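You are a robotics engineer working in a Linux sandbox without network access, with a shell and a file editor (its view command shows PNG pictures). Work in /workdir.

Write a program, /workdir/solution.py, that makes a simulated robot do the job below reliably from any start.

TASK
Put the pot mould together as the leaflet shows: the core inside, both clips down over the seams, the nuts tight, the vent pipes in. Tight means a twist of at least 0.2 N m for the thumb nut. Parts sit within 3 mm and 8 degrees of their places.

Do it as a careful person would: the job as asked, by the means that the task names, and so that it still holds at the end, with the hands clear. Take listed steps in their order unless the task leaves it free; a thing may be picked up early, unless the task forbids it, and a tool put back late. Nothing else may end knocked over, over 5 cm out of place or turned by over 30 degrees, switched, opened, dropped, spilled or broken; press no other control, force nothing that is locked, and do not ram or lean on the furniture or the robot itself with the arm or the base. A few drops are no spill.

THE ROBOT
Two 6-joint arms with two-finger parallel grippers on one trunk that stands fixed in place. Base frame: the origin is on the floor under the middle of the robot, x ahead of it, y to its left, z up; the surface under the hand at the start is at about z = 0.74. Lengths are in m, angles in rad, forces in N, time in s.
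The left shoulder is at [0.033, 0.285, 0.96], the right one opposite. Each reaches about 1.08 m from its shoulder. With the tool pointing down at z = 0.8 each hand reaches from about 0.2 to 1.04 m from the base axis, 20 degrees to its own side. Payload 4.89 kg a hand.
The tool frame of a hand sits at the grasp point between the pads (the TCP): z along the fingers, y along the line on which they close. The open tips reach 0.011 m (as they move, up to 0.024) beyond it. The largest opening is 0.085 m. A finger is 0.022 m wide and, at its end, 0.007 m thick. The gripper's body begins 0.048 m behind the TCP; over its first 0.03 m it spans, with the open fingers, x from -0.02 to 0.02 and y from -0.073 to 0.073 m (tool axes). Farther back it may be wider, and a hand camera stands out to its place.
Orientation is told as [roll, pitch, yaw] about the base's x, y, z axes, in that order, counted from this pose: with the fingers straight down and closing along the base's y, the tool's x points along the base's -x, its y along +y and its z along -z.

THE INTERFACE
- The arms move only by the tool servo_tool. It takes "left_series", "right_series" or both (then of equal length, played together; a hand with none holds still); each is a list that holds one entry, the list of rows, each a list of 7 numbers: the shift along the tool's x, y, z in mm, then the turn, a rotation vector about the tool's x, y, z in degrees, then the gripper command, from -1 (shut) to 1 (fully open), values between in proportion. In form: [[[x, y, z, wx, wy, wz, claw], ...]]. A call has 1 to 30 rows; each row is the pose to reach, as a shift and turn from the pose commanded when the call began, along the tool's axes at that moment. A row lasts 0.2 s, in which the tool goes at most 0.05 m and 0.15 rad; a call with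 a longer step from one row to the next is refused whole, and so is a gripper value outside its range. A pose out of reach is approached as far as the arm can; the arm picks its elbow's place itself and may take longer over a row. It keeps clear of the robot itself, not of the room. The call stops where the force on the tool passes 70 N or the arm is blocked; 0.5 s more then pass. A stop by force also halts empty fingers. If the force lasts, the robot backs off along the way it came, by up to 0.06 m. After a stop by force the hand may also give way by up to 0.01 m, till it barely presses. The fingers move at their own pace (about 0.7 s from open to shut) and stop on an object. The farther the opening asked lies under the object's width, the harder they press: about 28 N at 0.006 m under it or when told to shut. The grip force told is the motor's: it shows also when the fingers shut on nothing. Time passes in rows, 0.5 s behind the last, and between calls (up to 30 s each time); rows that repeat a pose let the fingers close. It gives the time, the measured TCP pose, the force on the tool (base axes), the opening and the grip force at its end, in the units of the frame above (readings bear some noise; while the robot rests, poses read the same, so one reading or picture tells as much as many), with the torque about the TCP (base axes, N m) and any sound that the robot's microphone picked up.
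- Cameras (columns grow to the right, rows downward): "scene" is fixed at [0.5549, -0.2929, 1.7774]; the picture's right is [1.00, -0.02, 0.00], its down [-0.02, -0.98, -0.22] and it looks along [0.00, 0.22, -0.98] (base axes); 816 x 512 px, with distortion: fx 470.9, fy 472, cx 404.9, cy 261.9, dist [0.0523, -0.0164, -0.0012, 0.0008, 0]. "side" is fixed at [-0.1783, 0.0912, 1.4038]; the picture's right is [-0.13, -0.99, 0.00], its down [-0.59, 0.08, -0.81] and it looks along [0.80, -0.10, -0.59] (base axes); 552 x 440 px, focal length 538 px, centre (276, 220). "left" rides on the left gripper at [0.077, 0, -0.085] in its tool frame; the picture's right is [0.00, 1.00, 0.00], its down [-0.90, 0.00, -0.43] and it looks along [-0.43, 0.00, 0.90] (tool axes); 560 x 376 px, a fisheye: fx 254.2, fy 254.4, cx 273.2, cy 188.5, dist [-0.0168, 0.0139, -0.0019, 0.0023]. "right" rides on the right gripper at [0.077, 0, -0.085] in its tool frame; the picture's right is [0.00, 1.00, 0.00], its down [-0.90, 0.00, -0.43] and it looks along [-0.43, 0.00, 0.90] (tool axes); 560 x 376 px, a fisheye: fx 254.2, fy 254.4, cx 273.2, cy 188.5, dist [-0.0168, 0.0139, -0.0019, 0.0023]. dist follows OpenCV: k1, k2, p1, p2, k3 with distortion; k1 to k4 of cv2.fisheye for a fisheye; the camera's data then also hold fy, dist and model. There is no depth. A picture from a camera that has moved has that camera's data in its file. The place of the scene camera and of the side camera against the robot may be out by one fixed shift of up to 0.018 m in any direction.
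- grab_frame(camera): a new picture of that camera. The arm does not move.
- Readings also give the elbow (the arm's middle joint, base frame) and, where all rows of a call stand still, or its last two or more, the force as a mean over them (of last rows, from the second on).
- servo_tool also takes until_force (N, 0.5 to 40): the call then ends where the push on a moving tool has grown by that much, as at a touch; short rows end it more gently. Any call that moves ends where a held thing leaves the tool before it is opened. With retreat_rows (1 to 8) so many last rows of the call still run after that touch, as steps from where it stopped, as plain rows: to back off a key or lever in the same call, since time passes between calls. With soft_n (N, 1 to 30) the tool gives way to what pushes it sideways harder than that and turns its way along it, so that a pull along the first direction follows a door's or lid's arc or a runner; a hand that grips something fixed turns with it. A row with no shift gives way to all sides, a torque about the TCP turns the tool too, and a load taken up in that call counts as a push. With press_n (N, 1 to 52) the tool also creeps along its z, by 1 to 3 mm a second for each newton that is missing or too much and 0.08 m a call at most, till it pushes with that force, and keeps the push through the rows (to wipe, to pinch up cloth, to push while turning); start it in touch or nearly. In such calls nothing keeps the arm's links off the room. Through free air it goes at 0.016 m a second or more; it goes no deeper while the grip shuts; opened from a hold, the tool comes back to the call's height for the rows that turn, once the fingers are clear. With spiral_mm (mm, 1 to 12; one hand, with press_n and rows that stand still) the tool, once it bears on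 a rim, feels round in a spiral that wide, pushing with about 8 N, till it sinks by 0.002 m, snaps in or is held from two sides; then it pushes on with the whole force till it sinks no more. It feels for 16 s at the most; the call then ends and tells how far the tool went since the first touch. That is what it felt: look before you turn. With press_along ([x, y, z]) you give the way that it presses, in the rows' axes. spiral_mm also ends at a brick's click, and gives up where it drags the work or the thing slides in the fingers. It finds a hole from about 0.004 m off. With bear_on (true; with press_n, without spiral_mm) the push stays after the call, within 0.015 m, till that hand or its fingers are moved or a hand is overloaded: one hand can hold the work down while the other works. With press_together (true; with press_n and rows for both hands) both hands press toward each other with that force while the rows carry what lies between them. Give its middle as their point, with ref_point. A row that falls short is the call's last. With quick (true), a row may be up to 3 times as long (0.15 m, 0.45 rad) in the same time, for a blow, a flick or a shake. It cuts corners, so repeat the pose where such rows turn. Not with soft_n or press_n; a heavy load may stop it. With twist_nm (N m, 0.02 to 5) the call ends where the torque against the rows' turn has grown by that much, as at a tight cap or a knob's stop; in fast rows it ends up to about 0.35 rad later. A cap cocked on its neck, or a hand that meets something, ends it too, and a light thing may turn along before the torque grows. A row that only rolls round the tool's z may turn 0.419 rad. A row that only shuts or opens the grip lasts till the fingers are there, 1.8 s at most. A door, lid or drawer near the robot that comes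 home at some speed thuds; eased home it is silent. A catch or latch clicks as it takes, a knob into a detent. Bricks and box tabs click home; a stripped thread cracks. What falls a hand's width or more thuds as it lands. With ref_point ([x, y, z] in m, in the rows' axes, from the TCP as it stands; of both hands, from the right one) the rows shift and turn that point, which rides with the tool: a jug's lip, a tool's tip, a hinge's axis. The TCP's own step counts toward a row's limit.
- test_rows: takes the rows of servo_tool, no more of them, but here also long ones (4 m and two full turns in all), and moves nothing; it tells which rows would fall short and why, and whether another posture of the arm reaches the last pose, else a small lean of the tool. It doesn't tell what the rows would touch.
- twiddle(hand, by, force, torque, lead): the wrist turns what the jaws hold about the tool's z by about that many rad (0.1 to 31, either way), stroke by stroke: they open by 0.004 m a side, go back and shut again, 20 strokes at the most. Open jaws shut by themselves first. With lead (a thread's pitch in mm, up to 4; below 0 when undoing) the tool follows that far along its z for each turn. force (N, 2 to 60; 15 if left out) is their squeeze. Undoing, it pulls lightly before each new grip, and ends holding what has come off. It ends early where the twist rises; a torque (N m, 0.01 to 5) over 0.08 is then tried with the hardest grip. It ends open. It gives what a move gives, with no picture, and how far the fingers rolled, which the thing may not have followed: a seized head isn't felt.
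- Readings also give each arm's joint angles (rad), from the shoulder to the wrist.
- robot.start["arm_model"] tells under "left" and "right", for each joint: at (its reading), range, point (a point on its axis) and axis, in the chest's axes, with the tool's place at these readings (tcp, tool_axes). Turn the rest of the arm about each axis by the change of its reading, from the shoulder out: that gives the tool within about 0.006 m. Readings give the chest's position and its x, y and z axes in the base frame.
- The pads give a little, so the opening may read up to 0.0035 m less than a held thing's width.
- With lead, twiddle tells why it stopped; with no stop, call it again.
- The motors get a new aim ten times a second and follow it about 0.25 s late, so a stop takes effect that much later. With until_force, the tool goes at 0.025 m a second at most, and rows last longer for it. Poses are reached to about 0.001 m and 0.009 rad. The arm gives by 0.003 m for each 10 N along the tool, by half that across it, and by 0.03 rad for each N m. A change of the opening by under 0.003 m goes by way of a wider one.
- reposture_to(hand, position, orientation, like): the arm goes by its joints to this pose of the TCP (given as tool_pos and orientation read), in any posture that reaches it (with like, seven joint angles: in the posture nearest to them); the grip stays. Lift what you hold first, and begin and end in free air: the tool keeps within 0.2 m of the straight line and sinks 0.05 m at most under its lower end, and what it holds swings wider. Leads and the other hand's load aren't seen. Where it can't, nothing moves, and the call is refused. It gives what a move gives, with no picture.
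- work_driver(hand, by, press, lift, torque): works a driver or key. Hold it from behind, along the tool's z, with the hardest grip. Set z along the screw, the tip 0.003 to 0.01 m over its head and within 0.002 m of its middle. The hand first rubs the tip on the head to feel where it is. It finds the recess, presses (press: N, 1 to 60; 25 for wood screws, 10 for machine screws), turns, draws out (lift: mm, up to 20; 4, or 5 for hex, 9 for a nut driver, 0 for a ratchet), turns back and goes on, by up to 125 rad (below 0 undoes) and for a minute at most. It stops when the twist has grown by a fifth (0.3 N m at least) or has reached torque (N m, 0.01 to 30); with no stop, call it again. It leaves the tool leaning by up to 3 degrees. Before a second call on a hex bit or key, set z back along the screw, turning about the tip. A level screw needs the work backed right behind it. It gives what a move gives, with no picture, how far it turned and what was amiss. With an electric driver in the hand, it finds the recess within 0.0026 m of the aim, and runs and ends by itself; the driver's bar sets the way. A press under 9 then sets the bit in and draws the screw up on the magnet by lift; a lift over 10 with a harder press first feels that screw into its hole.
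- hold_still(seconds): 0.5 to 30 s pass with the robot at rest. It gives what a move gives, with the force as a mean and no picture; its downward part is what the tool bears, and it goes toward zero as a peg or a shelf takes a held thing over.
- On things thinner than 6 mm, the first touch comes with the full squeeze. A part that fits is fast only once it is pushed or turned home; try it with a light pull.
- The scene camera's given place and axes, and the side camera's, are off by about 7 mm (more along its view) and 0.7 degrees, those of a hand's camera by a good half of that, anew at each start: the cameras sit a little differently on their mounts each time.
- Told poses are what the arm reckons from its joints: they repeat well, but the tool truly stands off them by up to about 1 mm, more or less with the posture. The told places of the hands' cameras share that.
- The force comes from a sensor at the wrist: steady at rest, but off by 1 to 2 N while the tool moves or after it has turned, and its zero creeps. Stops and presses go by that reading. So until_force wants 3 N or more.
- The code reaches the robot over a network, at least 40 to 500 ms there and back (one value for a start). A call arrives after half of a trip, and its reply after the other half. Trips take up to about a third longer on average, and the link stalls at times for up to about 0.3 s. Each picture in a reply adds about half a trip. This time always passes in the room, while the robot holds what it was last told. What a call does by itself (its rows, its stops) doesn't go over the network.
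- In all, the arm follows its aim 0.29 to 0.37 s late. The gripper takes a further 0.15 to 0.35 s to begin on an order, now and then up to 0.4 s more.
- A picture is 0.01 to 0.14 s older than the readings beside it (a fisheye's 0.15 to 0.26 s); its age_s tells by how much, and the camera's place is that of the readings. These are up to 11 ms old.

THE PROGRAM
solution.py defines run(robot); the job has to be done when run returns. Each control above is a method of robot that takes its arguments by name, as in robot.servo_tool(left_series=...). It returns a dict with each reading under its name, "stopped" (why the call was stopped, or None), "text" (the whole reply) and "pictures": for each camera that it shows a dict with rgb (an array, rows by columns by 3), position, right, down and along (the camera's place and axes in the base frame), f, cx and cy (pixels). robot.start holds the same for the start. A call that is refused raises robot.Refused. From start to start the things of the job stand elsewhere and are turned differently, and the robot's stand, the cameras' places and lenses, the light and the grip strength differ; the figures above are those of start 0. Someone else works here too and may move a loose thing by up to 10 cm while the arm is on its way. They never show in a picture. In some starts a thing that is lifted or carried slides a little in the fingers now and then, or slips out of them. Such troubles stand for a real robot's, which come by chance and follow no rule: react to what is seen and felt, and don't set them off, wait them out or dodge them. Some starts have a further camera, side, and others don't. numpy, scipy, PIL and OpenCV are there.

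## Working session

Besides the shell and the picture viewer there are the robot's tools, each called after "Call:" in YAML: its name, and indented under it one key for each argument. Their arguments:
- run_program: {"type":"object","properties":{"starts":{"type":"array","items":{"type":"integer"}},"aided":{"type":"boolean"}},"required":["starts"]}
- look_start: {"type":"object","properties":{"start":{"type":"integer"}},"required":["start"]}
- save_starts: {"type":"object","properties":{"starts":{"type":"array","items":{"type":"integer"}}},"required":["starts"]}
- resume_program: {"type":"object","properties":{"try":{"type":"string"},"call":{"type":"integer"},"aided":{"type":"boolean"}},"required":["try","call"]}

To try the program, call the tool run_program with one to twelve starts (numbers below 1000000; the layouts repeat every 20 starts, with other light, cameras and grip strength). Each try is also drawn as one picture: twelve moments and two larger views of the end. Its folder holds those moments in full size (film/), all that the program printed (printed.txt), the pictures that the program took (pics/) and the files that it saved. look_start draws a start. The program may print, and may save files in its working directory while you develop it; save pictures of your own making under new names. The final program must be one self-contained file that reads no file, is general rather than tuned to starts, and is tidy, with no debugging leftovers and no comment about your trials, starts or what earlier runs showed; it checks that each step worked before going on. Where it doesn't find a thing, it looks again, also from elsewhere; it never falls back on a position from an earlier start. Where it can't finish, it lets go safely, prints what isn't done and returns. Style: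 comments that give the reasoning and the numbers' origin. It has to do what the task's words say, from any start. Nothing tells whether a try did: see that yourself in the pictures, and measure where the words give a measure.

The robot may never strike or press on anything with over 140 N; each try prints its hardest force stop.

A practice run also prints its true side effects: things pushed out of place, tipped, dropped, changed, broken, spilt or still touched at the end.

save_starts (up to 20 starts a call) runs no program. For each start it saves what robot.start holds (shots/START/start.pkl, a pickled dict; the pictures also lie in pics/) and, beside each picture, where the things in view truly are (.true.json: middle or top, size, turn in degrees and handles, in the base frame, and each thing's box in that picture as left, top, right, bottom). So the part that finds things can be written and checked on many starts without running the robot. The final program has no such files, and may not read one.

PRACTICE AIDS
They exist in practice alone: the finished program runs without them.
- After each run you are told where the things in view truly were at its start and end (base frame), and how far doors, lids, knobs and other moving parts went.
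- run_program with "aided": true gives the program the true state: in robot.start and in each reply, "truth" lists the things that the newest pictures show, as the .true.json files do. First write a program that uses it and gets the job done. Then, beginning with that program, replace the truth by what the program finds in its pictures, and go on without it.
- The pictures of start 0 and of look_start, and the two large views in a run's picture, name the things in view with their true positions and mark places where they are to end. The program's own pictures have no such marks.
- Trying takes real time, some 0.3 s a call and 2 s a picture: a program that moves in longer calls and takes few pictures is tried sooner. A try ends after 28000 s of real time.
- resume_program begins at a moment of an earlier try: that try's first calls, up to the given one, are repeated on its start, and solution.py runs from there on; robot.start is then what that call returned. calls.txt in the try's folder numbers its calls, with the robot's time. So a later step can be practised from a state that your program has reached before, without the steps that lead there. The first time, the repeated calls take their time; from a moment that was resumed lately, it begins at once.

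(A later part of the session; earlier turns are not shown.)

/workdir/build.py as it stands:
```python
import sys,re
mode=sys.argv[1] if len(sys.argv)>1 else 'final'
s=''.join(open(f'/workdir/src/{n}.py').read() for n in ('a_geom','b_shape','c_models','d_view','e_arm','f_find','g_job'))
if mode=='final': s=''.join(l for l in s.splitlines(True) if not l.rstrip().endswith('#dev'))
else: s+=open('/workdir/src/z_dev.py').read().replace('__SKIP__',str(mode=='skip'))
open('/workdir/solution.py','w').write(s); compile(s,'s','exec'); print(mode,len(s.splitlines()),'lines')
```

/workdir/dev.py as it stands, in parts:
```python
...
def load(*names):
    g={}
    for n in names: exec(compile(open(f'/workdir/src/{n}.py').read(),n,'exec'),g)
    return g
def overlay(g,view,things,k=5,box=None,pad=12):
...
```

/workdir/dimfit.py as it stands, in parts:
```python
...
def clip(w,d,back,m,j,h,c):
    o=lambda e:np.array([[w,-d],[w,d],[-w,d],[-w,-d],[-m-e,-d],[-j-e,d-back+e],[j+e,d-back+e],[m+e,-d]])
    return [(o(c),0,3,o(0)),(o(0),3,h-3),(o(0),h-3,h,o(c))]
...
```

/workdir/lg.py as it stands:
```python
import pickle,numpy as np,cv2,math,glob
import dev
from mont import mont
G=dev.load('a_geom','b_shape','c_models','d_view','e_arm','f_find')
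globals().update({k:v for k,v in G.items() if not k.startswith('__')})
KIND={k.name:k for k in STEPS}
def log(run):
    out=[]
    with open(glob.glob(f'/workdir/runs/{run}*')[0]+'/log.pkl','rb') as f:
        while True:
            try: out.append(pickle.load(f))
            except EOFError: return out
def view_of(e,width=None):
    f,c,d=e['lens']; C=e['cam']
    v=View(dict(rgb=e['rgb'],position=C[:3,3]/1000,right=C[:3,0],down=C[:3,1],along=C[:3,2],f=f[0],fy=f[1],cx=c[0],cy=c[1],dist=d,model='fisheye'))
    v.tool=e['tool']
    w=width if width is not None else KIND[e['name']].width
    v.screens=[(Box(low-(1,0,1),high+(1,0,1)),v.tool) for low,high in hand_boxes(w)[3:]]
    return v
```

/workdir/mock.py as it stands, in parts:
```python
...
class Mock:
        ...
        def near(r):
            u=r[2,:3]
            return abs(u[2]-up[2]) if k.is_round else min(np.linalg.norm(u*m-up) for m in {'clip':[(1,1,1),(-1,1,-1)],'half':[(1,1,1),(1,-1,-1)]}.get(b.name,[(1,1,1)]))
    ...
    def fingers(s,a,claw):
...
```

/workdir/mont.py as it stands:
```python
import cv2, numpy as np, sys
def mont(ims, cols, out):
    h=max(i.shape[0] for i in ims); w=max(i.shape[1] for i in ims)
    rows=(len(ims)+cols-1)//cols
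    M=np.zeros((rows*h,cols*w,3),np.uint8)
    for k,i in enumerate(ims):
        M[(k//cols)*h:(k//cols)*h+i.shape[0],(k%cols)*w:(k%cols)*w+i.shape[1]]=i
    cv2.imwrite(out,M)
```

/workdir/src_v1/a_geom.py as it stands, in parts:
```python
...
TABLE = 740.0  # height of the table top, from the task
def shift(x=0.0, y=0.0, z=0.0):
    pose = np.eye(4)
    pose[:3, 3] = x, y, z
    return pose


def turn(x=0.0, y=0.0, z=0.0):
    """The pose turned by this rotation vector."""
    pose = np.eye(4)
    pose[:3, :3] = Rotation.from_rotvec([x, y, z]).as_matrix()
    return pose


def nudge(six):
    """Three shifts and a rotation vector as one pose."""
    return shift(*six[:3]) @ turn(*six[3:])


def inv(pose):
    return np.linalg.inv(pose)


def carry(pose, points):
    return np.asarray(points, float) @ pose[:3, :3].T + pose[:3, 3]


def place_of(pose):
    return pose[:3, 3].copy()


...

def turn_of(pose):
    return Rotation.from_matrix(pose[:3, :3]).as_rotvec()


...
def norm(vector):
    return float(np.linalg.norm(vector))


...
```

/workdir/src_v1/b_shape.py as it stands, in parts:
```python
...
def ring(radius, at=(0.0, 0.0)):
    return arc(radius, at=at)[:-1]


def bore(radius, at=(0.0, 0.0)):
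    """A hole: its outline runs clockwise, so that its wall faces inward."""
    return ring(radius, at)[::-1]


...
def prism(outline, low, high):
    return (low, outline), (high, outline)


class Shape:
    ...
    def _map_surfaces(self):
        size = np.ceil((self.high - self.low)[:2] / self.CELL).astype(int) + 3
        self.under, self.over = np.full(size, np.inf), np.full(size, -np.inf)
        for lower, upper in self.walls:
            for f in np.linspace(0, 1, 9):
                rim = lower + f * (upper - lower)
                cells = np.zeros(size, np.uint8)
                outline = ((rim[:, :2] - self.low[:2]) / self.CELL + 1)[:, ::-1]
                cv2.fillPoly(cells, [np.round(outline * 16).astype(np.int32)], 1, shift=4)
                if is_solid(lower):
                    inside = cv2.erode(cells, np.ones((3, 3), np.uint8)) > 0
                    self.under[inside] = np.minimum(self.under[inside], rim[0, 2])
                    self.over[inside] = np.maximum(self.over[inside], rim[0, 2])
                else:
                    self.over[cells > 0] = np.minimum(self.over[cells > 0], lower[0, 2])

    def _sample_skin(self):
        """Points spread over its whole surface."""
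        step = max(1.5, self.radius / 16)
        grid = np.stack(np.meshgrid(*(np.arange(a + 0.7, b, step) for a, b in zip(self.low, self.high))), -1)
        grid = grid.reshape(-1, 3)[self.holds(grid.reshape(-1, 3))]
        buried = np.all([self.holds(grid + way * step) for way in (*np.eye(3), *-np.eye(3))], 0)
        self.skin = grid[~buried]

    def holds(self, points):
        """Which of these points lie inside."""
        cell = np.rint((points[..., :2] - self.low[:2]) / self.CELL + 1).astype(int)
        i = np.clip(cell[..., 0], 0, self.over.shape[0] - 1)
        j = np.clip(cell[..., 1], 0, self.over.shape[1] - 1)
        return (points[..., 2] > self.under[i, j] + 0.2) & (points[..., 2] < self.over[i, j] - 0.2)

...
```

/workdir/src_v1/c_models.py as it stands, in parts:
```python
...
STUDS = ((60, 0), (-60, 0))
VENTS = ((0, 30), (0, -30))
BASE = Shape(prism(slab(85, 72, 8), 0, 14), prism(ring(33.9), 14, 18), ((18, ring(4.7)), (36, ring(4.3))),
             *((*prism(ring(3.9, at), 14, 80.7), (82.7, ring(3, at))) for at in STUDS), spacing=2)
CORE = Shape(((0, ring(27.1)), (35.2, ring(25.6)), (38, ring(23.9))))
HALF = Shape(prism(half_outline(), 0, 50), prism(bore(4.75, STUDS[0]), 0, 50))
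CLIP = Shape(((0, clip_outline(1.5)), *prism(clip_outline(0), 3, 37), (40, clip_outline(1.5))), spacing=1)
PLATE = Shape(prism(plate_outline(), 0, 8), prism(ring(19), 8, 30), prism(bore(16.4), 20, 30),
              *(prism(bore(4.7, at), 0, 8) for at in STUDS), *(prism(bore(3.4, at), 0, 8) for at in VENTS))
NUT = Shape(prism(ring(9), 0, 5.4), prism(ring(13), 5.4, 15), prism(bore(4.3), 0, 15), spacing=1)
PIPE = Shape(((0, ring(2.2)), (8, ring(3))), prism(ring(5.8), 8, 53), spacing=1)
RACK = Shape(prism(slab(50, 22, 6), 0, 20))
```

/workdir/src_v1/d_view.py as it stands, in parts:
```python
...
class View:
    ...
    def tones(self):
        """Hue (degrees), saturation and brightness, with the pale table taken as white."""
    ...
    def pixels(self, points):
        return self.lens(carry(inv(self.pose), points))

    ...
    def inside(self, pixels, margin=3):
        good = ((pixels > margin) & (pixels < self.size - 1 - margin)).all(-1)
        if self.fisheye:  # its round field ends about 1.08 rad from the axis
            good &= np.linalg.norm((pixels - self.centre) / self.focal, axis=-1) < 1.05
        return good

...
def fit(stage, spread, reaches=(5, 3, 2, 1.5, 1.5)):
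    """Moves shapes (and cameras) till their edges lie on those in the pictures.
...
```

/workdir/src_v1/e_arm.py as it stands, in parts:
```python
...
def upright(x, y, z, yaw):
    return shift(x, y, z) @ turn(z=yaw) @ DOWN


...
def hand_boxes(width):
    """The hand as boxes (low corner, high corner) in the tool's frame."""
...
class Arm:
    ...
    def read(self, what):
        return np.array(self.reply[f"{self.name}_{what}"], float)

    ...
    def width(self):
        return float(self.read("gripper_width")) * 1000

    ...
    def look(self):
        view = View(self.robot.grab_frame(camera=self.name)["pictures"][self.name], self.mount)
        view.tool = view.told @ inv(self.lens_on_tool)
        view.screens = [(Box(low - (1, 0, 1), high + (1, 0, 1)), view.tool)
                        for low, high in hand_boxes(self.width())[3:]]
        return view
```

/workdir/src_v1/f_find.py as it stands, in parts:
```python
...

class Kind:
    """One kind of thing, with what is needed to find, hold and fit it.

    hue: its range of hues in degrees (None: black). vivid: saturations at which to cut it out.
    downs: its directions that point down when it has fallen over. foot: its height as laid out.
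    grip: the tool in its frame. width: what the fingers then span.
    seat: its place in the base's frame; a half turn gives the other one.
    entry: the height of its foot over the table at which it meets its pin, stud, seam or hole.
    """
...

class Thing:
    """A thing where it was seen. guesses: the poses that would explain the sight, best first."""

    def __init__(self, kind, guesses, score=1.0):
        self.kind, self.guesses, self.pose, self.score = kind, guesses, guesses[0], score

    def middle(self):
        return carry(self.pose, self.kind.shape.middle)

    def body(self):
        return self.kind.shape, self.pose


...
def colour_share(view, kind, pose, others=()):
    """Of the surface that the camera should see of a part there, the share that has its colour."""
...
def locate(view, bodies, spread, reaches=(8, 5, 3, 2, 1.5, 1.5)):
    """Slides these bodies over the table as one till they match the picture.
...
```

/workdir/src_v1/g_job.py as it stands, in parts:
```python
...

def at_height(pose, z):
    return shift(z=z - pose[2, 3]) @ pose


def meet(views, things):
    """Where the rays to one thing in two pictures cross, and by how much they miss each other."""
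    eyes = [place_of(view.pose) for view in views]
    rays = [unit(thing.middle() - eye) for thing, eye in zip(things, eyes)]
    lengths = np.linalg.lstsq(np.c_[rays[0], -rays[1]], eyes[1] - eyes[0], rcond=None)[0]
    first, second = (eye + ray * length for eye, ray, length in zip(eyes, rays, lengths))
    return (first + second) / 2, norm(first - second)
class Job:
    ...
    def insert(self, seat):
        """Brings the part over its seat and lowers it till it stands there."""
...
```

View /workdir/v/a.png

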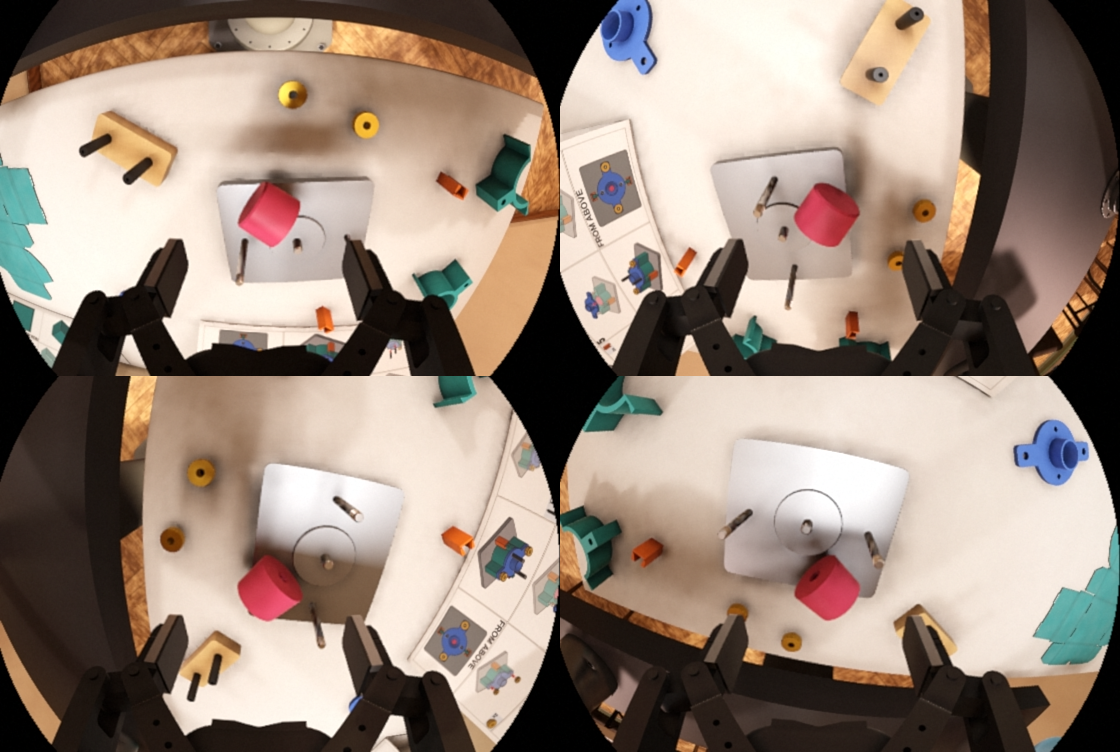

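```bash
cd /workdir && python3 - <<'EOF'
def sub(f,a,b,n=1):
    s=open(f'src/{f}.py').read(); assert a in s,(f,a); open(f'src/{f}.py','w').write(s.replace(a,b,n))
sub('b_shape','''                else:
                    self.over[cells > 0] = np.minimum(self.over[cells > 0], lower[0, 2])
''','''                elif lower[0, 2] > 0:
                    self.over[cells > 0] = np.minimum(self.over[cells > 0], lower[0, 2])
                else:
                    self.under[cells > 0] = np.maximum(self.under[cells > 0], upper[0, 2])
        self.volume = np.maximum(self.over - self.under, 0).sum() * self.CELL ** 2
''')
sub('b_shape','''        step = max(1.5, self.radius / 16)
''','''        step = self.grain = max(1.5, self.radius / 16)
''')
sub('b_shape','''        self.skin = grid[~buried]
''','''        self.skin = grid[~buried]
        self.outside = np.vstack([self.skin, self.edges[::3, :3]])
''')
sub('c_models',"(38, ring(23.9))))","(38, ring(23.9))), prism(bore(6.5), 0, 20))")
EOF
cat > src/f_fall.py <<'EOF'


# ---------------------------------------------------------------- finding what has fallen


class Votes:
    """What several pictures say for and against a part of one kind filling each point in space.

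    This needs no guess of how the part lies or of what it lies on.
    """

    def __init__(self, kind, views, bodies):
        self.kind, self.views, self.bodies = kind, views, bodies
        self.sheets = [self._sheet(view) for view in views]

    def _sheet(self, view):
        """Each pixel's vote, and how far the camera sees there before something known is in the way."""
        eye, mask = place_of(view.pose), self.kind.masks(view)[0]
        depth, unsure = np.full(mask.shape, np.inf, np.float32), np.zeros(mask.shape, np.uint8)
        for shape, pose in self.bodies:
            points = carry(pose, shape.outside)
            points = points[view.inside(view.pixels(points), 0)]
            if len(points):
                layer, distances = np.full_like(depth, np.inf), np.linalg.norm(points - eye, axis=1)
                np.minimum.at(layer, tuple(np.int32(np.round(view.pixels(points))).T[::-1]), distances)
                layer = ndimage.minimum_filter(layer, int(shape.grain * view.focal[0] / distances.min()) + 2)
                depth = np.minimum(depth, layer)
                unsure |= np.isfinite(layer) & mask & (shape is self.kind.shape)
        for box in hand_boxes(view.opening)[3:]:
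            corners = view.pixels(carry(view.tool, list(itertools.product(*box.T))))
            cv2.fillConvexPoly(unsure, cv2.convexHull(np.int32(corners)), 1)
        # A patch too large for the part is the floor or the like, and may hide it.
        _, patches, sizes, _ = cv2.connectedComponentsWithStats(np.uint8(mask & (unsure == 0)))
        widest = 3.5 * self.kind.shape.radius * view.focal[0] / (eye[2] - TABLE - 80)
        unsure |= mask & (sizes[:, 2:4].max(1) > widest)[patches]
        return np.where(unsure | ~view.inside(np.indices(view.size).T), 0, np.where(mask, 1, -1.5)), depth

    def count(self, near, within, cell):
        """A grid of points up to 140 mm over the table, and the votes for each."""
        axes = [np.arange(c - within, c + within, cell) for c in near[:2]]
        heights = np.arange(max(near[2] - within, TABLE - 2.5 * cell), min(near[2] + within, TABLE + 140), cell)
        grid = np.stack(np.meshgrid(*axes, heights, indexing="ij"), -1)
        votes = np.zeros(grid.shape[:3])
        for view, (vote, depth) in zip(self.views, self.sheets):
            at = tuple(np.moveaxis(np.clip(np.round(view.pixels(grid)), 0, view.size - 1).astype(int), -1, 0)[::-1])
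            votes += vote[at] * (np.linalg.norm(grid - place_of(view.pose), axis=-1) < depth[at] + 4)
        free = (votes > -4) & (grid[..., 2] > TABLE)
        for shape, pose in self.bodies:
            free[free] = ~shape.holds(carry(inv(pose), grid[free]))
        return grid, np.where(free, votes, -4)

    def peaks(self, near, within):
        """Places where the pictures agree on a good share of the part's volume, best first."""
        shape, found = self.kind.shape, []
        cell, sigma = max(4, shape.radius / 8), 0.45 * shape.radius
        grid, votes = self.count(near, within, cell)
        agreed = np.clip((votes - 1) / (len(self.views) - 1), 0, 1)
        share = ndimage.gaussian_filter(agreed, sigma / cell, mode="constant") * (2.5 * sigma) ** 3 / shape.volume
        merit = (share > 0.1) * (np.minimum(share, 0.6) + 0.1 * share)
        merit *= np.exp(-np.linalg.norm(grid[..., :2] - near[:2], axis=-1) / 400)
        while merit.max() > 0 and len(found) < 4:
            found.append(grid.reshape(-1, 3)[merit.argmax()])
            print("   peak", found[-1], round(share.ravel()[merit.argmax()], 2))  #dev
            merit[np.linalg.norm(grid[..., :2] - found[-1][:2], axis=-1) < shape.radius + 10] = 0
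        return found

    def poses(self, near):
        """Tumbles the shape about a place till it fills the points with the most votes."""
        shape, dice = self.kind.shape, np.random.default_rng(0)
        cell = max(1.2, shape.radius / 24)
        grid, votes = self.count(near, 1.6 * shape.radius + 10, cell)
        points = dice.permutation(shape.skin)[:150] - shape.middle
        turns, places = Rotation.random(2000, random_state=0), np.tile(near, (2000, 1))
        for keep, step in ((800, 0.3), (300, 0.2), (100, 0.1), (60, 0.05)):
            field = ndimage.gaussian_filter(votes, 6 * step)

            def merit(turns, places):
                at = (turns.as_matrix() @ points.T + (places - grid[0, 0, 0])[..., None]) / cell
                return ndimage.map_coordinates(field, at.transpose(1, 0, 2), order=1, cval=-4).mean(1)

            best = merit(turns, places)
            for _ in range(25):
                steps = dice.normal(size=(2, len(best), 3)) * step * dice.random((2, len(best), 1))
                new = merit(Rotation.from_rotvec(steps[0]) * turns, places + steps[1] * shape.radius)
                steps *= (new > best)[:, None]
                turns, places = Rotation.from_rotvec(steps[0]) * turns, places + steps[1] * shape.radius
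                best = np.maximum(new, best)
            order = np.argsort(-best)[:keep]
            turns, places = turns[order], places[order]
        poses = []
        for spin, place in zip(turns.as_rotvec(), places):
            # Outlines hardly tell one end of a part from the other, so each find counts both ways round.
            for flip in (turn(), turn(x=math.pi), turn(y=math.pi), turn(z=math.pi)):
                pose = shift(*place) @ turn(*spin) @ flip @ shift(*-shape.middle)
                if len(poses) < 10 and not any(self.kind.same(pose, other, 6, 0.35) for other in poses):
                    poses.append(pose)
        return poses

    def part(self, near):
        """The part at this place, by whichever pose's edges fit all the pictures best; None if none does."""
        shape, ranked = self.kind.shape, []
        for guess in self.poses(near):
            def moved(x):
                return guess @ shift(*shape.middle) @ nudge(x) @ shift(*-shape.middle)

            spread = (4, 4, 4, 0.15, 0.15, 1e-4 if self.kind.is_round else 0.15)
            x, match, count = fit(lambda x: [(view, view.pose, [(shape, moved(x))]) for view in self.views],
                                  spread, (5, 4, 3, 2, 1.5, 1.5))
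            share = np.mean([colour_share(view, self.kind, moved(x)) for view in self.views])
            ranked.append((match * share * count ** 0.25, match, share, moved(x)))
        ranked.sort(key=lambda entry: -entry[0])  #dev
        print("   lies", [(round(a, 2), round(m, 2), round(s, 2), round(math.degrees(tilt_of(p)))) for a, m, s, p in ranked[:4]], carry(ranked[0][3], shape.middle))  #dev
        _, match, share, pose = max(ranked, key=lambda entry: entry[0])
        return Thing(self.kind, [pose], match) if match > 0.5 and share > 0.5 else None
EOF
python3 - <<'EOF'
def sub(f,a,b,n=1):
    s=open(f'/workdir/src/{f}.py').read(); assert a in s,(f,a); open(f'/workdir/src/{f}.py','w').write(s.replace(a,b,n))
sub('a_geom','''def turn_of(pose):''','''def tilt_of(pose):
    return math.acos(np.clip(pose[2, 2], -1, 1))


def turn_of(pose):''')
sub('a_geom','''def inv(pose):''','''def at_height(pose, z):
    return shift(z=z - pose[2, 3]) @ pose


def aligning(vector, target):
    """The least turn that brings one direction onto another."""
    return turn(*Rotation.align_vectors([target], [vector])[0].as_rotvec())


def inv(pose):''')
s=open('/workdir/src/f_find.py').read()
a=s.index('class Kind:'); b=s.index('class Thing:')
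s=s[:a]+'''X, Y, Z = np.eye(3)


class Kind:
    """One kind of thing, with what is needed to find, hold and fit it.

    hue: its range of hues in degrees (None: black). vivid: saturations at which to cut it out.
    foot: its height as laid out. alike: the turns that leave it as it was, but for those of a round part.
    grip: the tool in its frame. width: what the fingers then span.
    seat: its place in the base's frame; a half turn gives the other one.
    entry: the height of its foot over the table at which it meets its pin, stud, seam or hole.
    pinches: other places to hold it by when it has fallen, as (middle, line of closing, width).
    downs: its directions that may point down when it is set on the table other than upright.
    """

    def __init__(self, name, shape, hue, vivid, *, foot=0, is_round=False, alike=(), count=1,
                 grip=None, width=0, seat=None, entry=0, pinches=(), downs=()):
        self.name, self.shape, self.hue, self.vivid = name, shape, hue, vivid
        self.foot, self.is_round, self.alike, self.count = foot, is_round, (turn(), *alike), count
        self.grip, self.width, self.seat, self.entry = grip, width, seat, entry
        self.pinches, self.downs = pinches, downs

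    def masks(self, view):
        """The pixels that have its colour, cut more and more strictly."""
        hue, vivid, bright = view.tones()
        if self.hue is None:  # the other parts' shady sides are as dark, but keep their colour
            return [(bright < level) & (vivid < 0.6) for level in (0.5, 0.35)]
        tinted = ((hue - self.hue[0]) % 360 < (self.hue[1] - self.hue[0]) % 360) & (bright > 0.08)
        glare = False
        if self.shape is NUT:  # brass mirrors the lamp, and then outshines the table round it
            small = cv2.resize(np.uint8(np.clip(bright * 160, 0, 255)), None, fx=0.25, fy=0.25)
            glare = bright > cv2.resize(cv2.medianBlur(small, 31), tuple(view.size)) / 160 + 0.12
        return [tinted & (vivid > level) | glare for level in self.vivid]

    def same(self, pose, other, distance, angle):
        """Whether these two poses of it differ by less than so many mm and rad."""
        steps = [inv(other) @ pose @ alike for alike in self.alike]
        return any(norm(carry(step, self.shape.middle) - self.shape.middle) < distance
                   and (tilt_of(step) if self.is_round else norm(turn_of(step))) < angle for step in steps)

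    def spins(self, count):
        return [turn(z=math.tau * k / count) for k in range(count if self.is_round else 1)]


# The grips keep the finger tips off the table and off whatever stands next to the seat. A half is
# held by its lug, right over the stud, so that pressing it down does not turn it in the fingers.
STEPS = (
    Kind("core", CORE, (325, 5), (0.3,), is_round=True,
         grip=upright(0, 0, 30, 0), width=52.5, seat=shift(z=18), entry=36,
         pinches=(((0, 0, 19), Y, 52.5), ((0, 0, 19), Z, 38)), downs=((1, 0, 0.04), (-1, 0, 0.04))),
    Kind("half", HALF, (135, 195), (0.2,), alike=(shift(z=50) @ turn(x=math.pi),), count=2,
         grip=upright(58, 0, 38, 0), width=20, seat=shift(0.3, 0, 14), entry=82.7,
         pinches=[*(((58, 0, z), Y, 20) for z in (10, 25, 40)), ((58, 0, 25), Z, 50),
                  *(((37.6 * math.cos(a), 37.6 * math.sin(a), z), (math.cos(a), math.sin(a), 0), 7.5)
                    for a in (-1, -0.7, 0.7, 1) for z in (8, 42))],
         downs=(-X, (49, 66, 0), (49, -66, 0))),
    Kind("clip", CLIP, (3, 29), (0.3, 0.45), alike=(shift(z=40) @ turn(y=math.pi),), count=2,
         grip=upright(0, 0, 32, math.pi / 2), width=21.5, seat=shift(0, 56.7, 14), entry=64,
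         pinches=[((0, 0, z), way, width) for z in (10, 20, 30) for way, width in ((X, 21.5), (Y, 14.8))],
         downs=(X, -X, Y, -Y)),
    # The plate has no side to lie on; let go while it leans on its rim, it drops onto its underside.
    Kind("plate", PLATE, (208, 250), (0.25,), alike=(turn(z=math.pi),),
         grip=upright(0, 0, 34, 0), width=36, seat=shift(z=64), entry=82.7,
         pinches=[*(((0, 0, 22), (math.cos(a), math.sin(a), 0), 36) for a in np.arange(4) * math.pi / 4),
                  *(((x, 0, 4), way, width) for x in (-60, 60) for way, width in ((Y, 26), (Z, 8))),
                  *(((0, y, 4), Z, 8) for y in (-33, 33))],
         downs=[Z, *((x * lean, y * lean, -1) for x, y in ((1, 0), (-1, 0), (0, 1), (0, -1)) for lean in (0.8, 2.7))]),
    Kind("nut", NUT, (26, 90), (0.3, 0.5), is_round=True, count=2,
         grip=upright(0, 0, 26.5, 0), width=26, seat=shift(*STUDS[0], 72), entry=82.7,
         pinches=(((0, 0, 8), Y, 26), ((0, 0, 12), Y, 26), ((0, 0, 7.5), Z, 15)), downs=(X, -X)),
    Kind("pipe", PIPE, None, (), foot=12, is_round=True, count=2,
         grip=upright(0, 0, 57, 0), width=12, seat=shift(*VENTS[0], 64), entry=72,
         pinches=[((0, 0, z), Y, 11.6) for z in (18, 32, 45)], downs=(X, -X)),
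)
PIPE_RACK = Kind("rack", RACK, (27, 68), (0.12, 0.17, 0.24, 0.33))
RACK_HOLES = (shift(28, 0, 12), shift(-28, 0, 12))


'''+s[b:]
open('/workdir/src/f_find.py','w').write(s)
sub('e_arm',"        view.tool = view.told @ inv(self.lens_on_tool)\n","        view.tool, view.opening = view.told @ inv(self.lens_on_tool), self.width()\n")
EOF
sed -i "s/'e_arm','f_find')/'e_arm','f_find','f_fall')/; s/    v.screens=\[/    v.opening=w; v.screens=[/" lg.py
sed -i "s/'f_find','g_job'/'f_find','f_fall','f_plan','g_job'/" build.py
cat > /tmp/a.py <<'EOF'
import sys,time; sys.path.insert(0,'/workdir')
from lg import *
np.set_printoptions(precision=1,suppress=True,linewidth=200,legacy='1.25')
L=log('010_start51'); views=[view_of(e,85) for e in L]
base,m,c=locate(views[0],[(BASE,shift(401,37,740)@turn(z=math.radians(-88)))],(2,2,.02)); print(m)
for v in views: v.screens.append((BASE,base))
t=time.time(); V=Votes(KIND['core'],views,[(BASE,base)]); print(time.time()-t)
pk=V.peaks(np.array([401,37,780.]),160); print(time.time()-t)
p=V.part(pk[0]); print(time.time()-t)
mont([dev.overlay(G,v,[p.body()],box=380) for v in views]+[cv2.resize(cv2.cvtColor(np.uint8((s[0]+1.5)*100),cv2.COLOR_GRAY2BGR),(380,255)) for s in V.sheets],4,'/workdir/v/a.png')
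EOF
python3 /tmp/a.py
```

```text
0.6666860580444336
0.28938794136047363
   peak [352.7   5.3 779.3] 0.49
0.8386168479919434
   lies [(4.2, 0.78, 1.0, 93), (2.11, 0.41, 0.96, 83)] [349.6   2.9 780.2]
4.520084381103516
```

View /workdir/v/a.png

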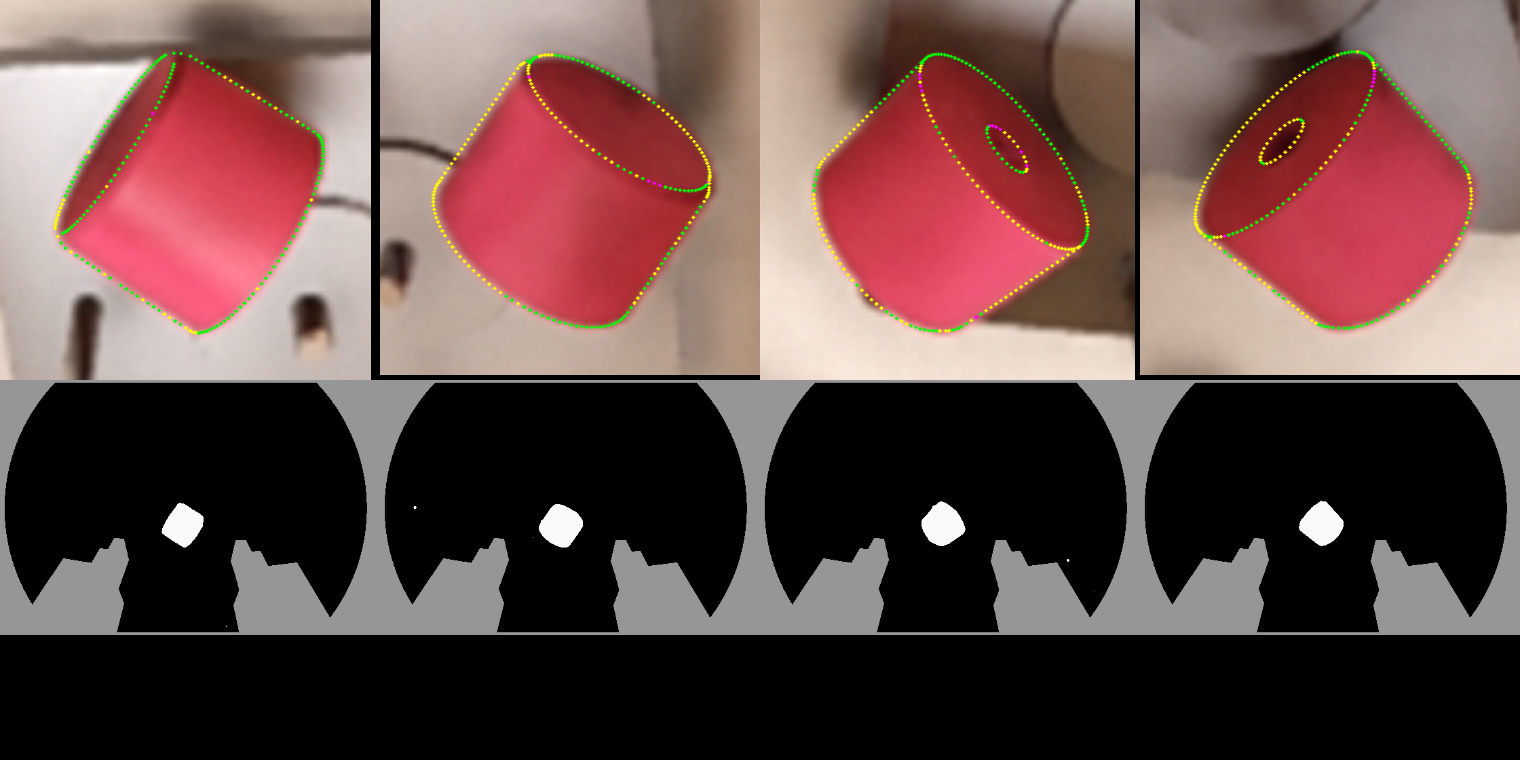

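```bash
cd /workdir && python3 - <<'EOF'
import pickle,numpy as np
np.set_printoptions(precision=3,suppress=True,linewidth=200)
s=pickle.load(open('shots/0/start.pkl','rb'))
for a in ('left','right'):
    m=s['arm_model'][a]
    for k,v in m.items(): print(a,k,np.array(v).tolist() if k not in('point','axis') else np.array(v).round(3).tolist())
EOF
ls runs/009_start44/film | head -20
```

```text
left at [0.19897, 0.1604, 0.0, 1.70501, 1.86506, 1.57045, 0.19984]
left range [[-2.96706, 2.96706], [-1.65806, 1.95477], [0.0, 0.0], [0.03491, 2.86234], [-1.15192, 4.76475], [-2.96706, 2.96706], [-3.05433, 3.05433]]
left point [[0.06, 0.42, 0.0], [0.033, 0.285, 0.0], [0.033, 0.285, 0.0], [0.125, 0.4, 0.42], [0.493, 0.326, 0.306], [0.468, 0.201, 0.306], [0.566, 0.181, 0.206]]
left axis [[0.0, 0.0, -1.0], [0.198, 0.98, 0.0], [0.0, 0.0, 0.0], [0.198, 0.98, 0.0], [-0.198, -0.98, 0.0], [0.98, -0.198, -0.0], [0.0, 0.0, 1.0]]
left slides [False, False, False, False, False, False, False]
left tcp [0.5657, 0.1812, 0.0636]
left tool_axes [[-1.0, -0.0008, 0.0004], [-0.0008, 1.0, -0.0003], [-0.0004, -0.0003, -1.0]]
right at [0.18431, 0.0192, 0.0, 1.67011, 1.68791, 1.57167, 0.18256]
right range [[-2.96706, 2.96706], [-1.65806, 1.95477], [0.0, 0.0], [0.03491, 2.86234], [-1.15192, 4.76475], [-2.96706, 2.96706], [-3.05433, 3.05433]]
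right point [[0.06, -0.42, 0.0], [0.035, -0.284, 0.0], [0.035, -0.284, 0.0], [0.067, -0.412, 0.425], [0.449, -0.34, 0.379], [0.426, -0.216, 0.379], [0.524, -0.197, 0.278]]
right axis [[0.0, 0.0, 1.0], [-0.183, 0.983, 0.0], [0.0, 0.0, 0.0], [-0.183, 0.983, 0.0], [0.183, -0.983, 0.0], [-0.983, -0.183, 0.001], [-0.001, -0.001, -1.0]]
right slides [False, False, False, False, False, False, False]
right tcp [0.5242, -0.1974, 0.1364]
right tool_axes [[-1.0, -0.0018, 0.0011], [-0.0018, 1.0, -0.001], [-0.0011, -0.001, -1.0]]
00_0s.png
01_24s.png
02_58s.png
03_89s.png
04_116s.png
05_152s.png
06_208s.png
07_262s.png
08_331s.png
09_523s.png
10_798s.png
11_953s.png
```

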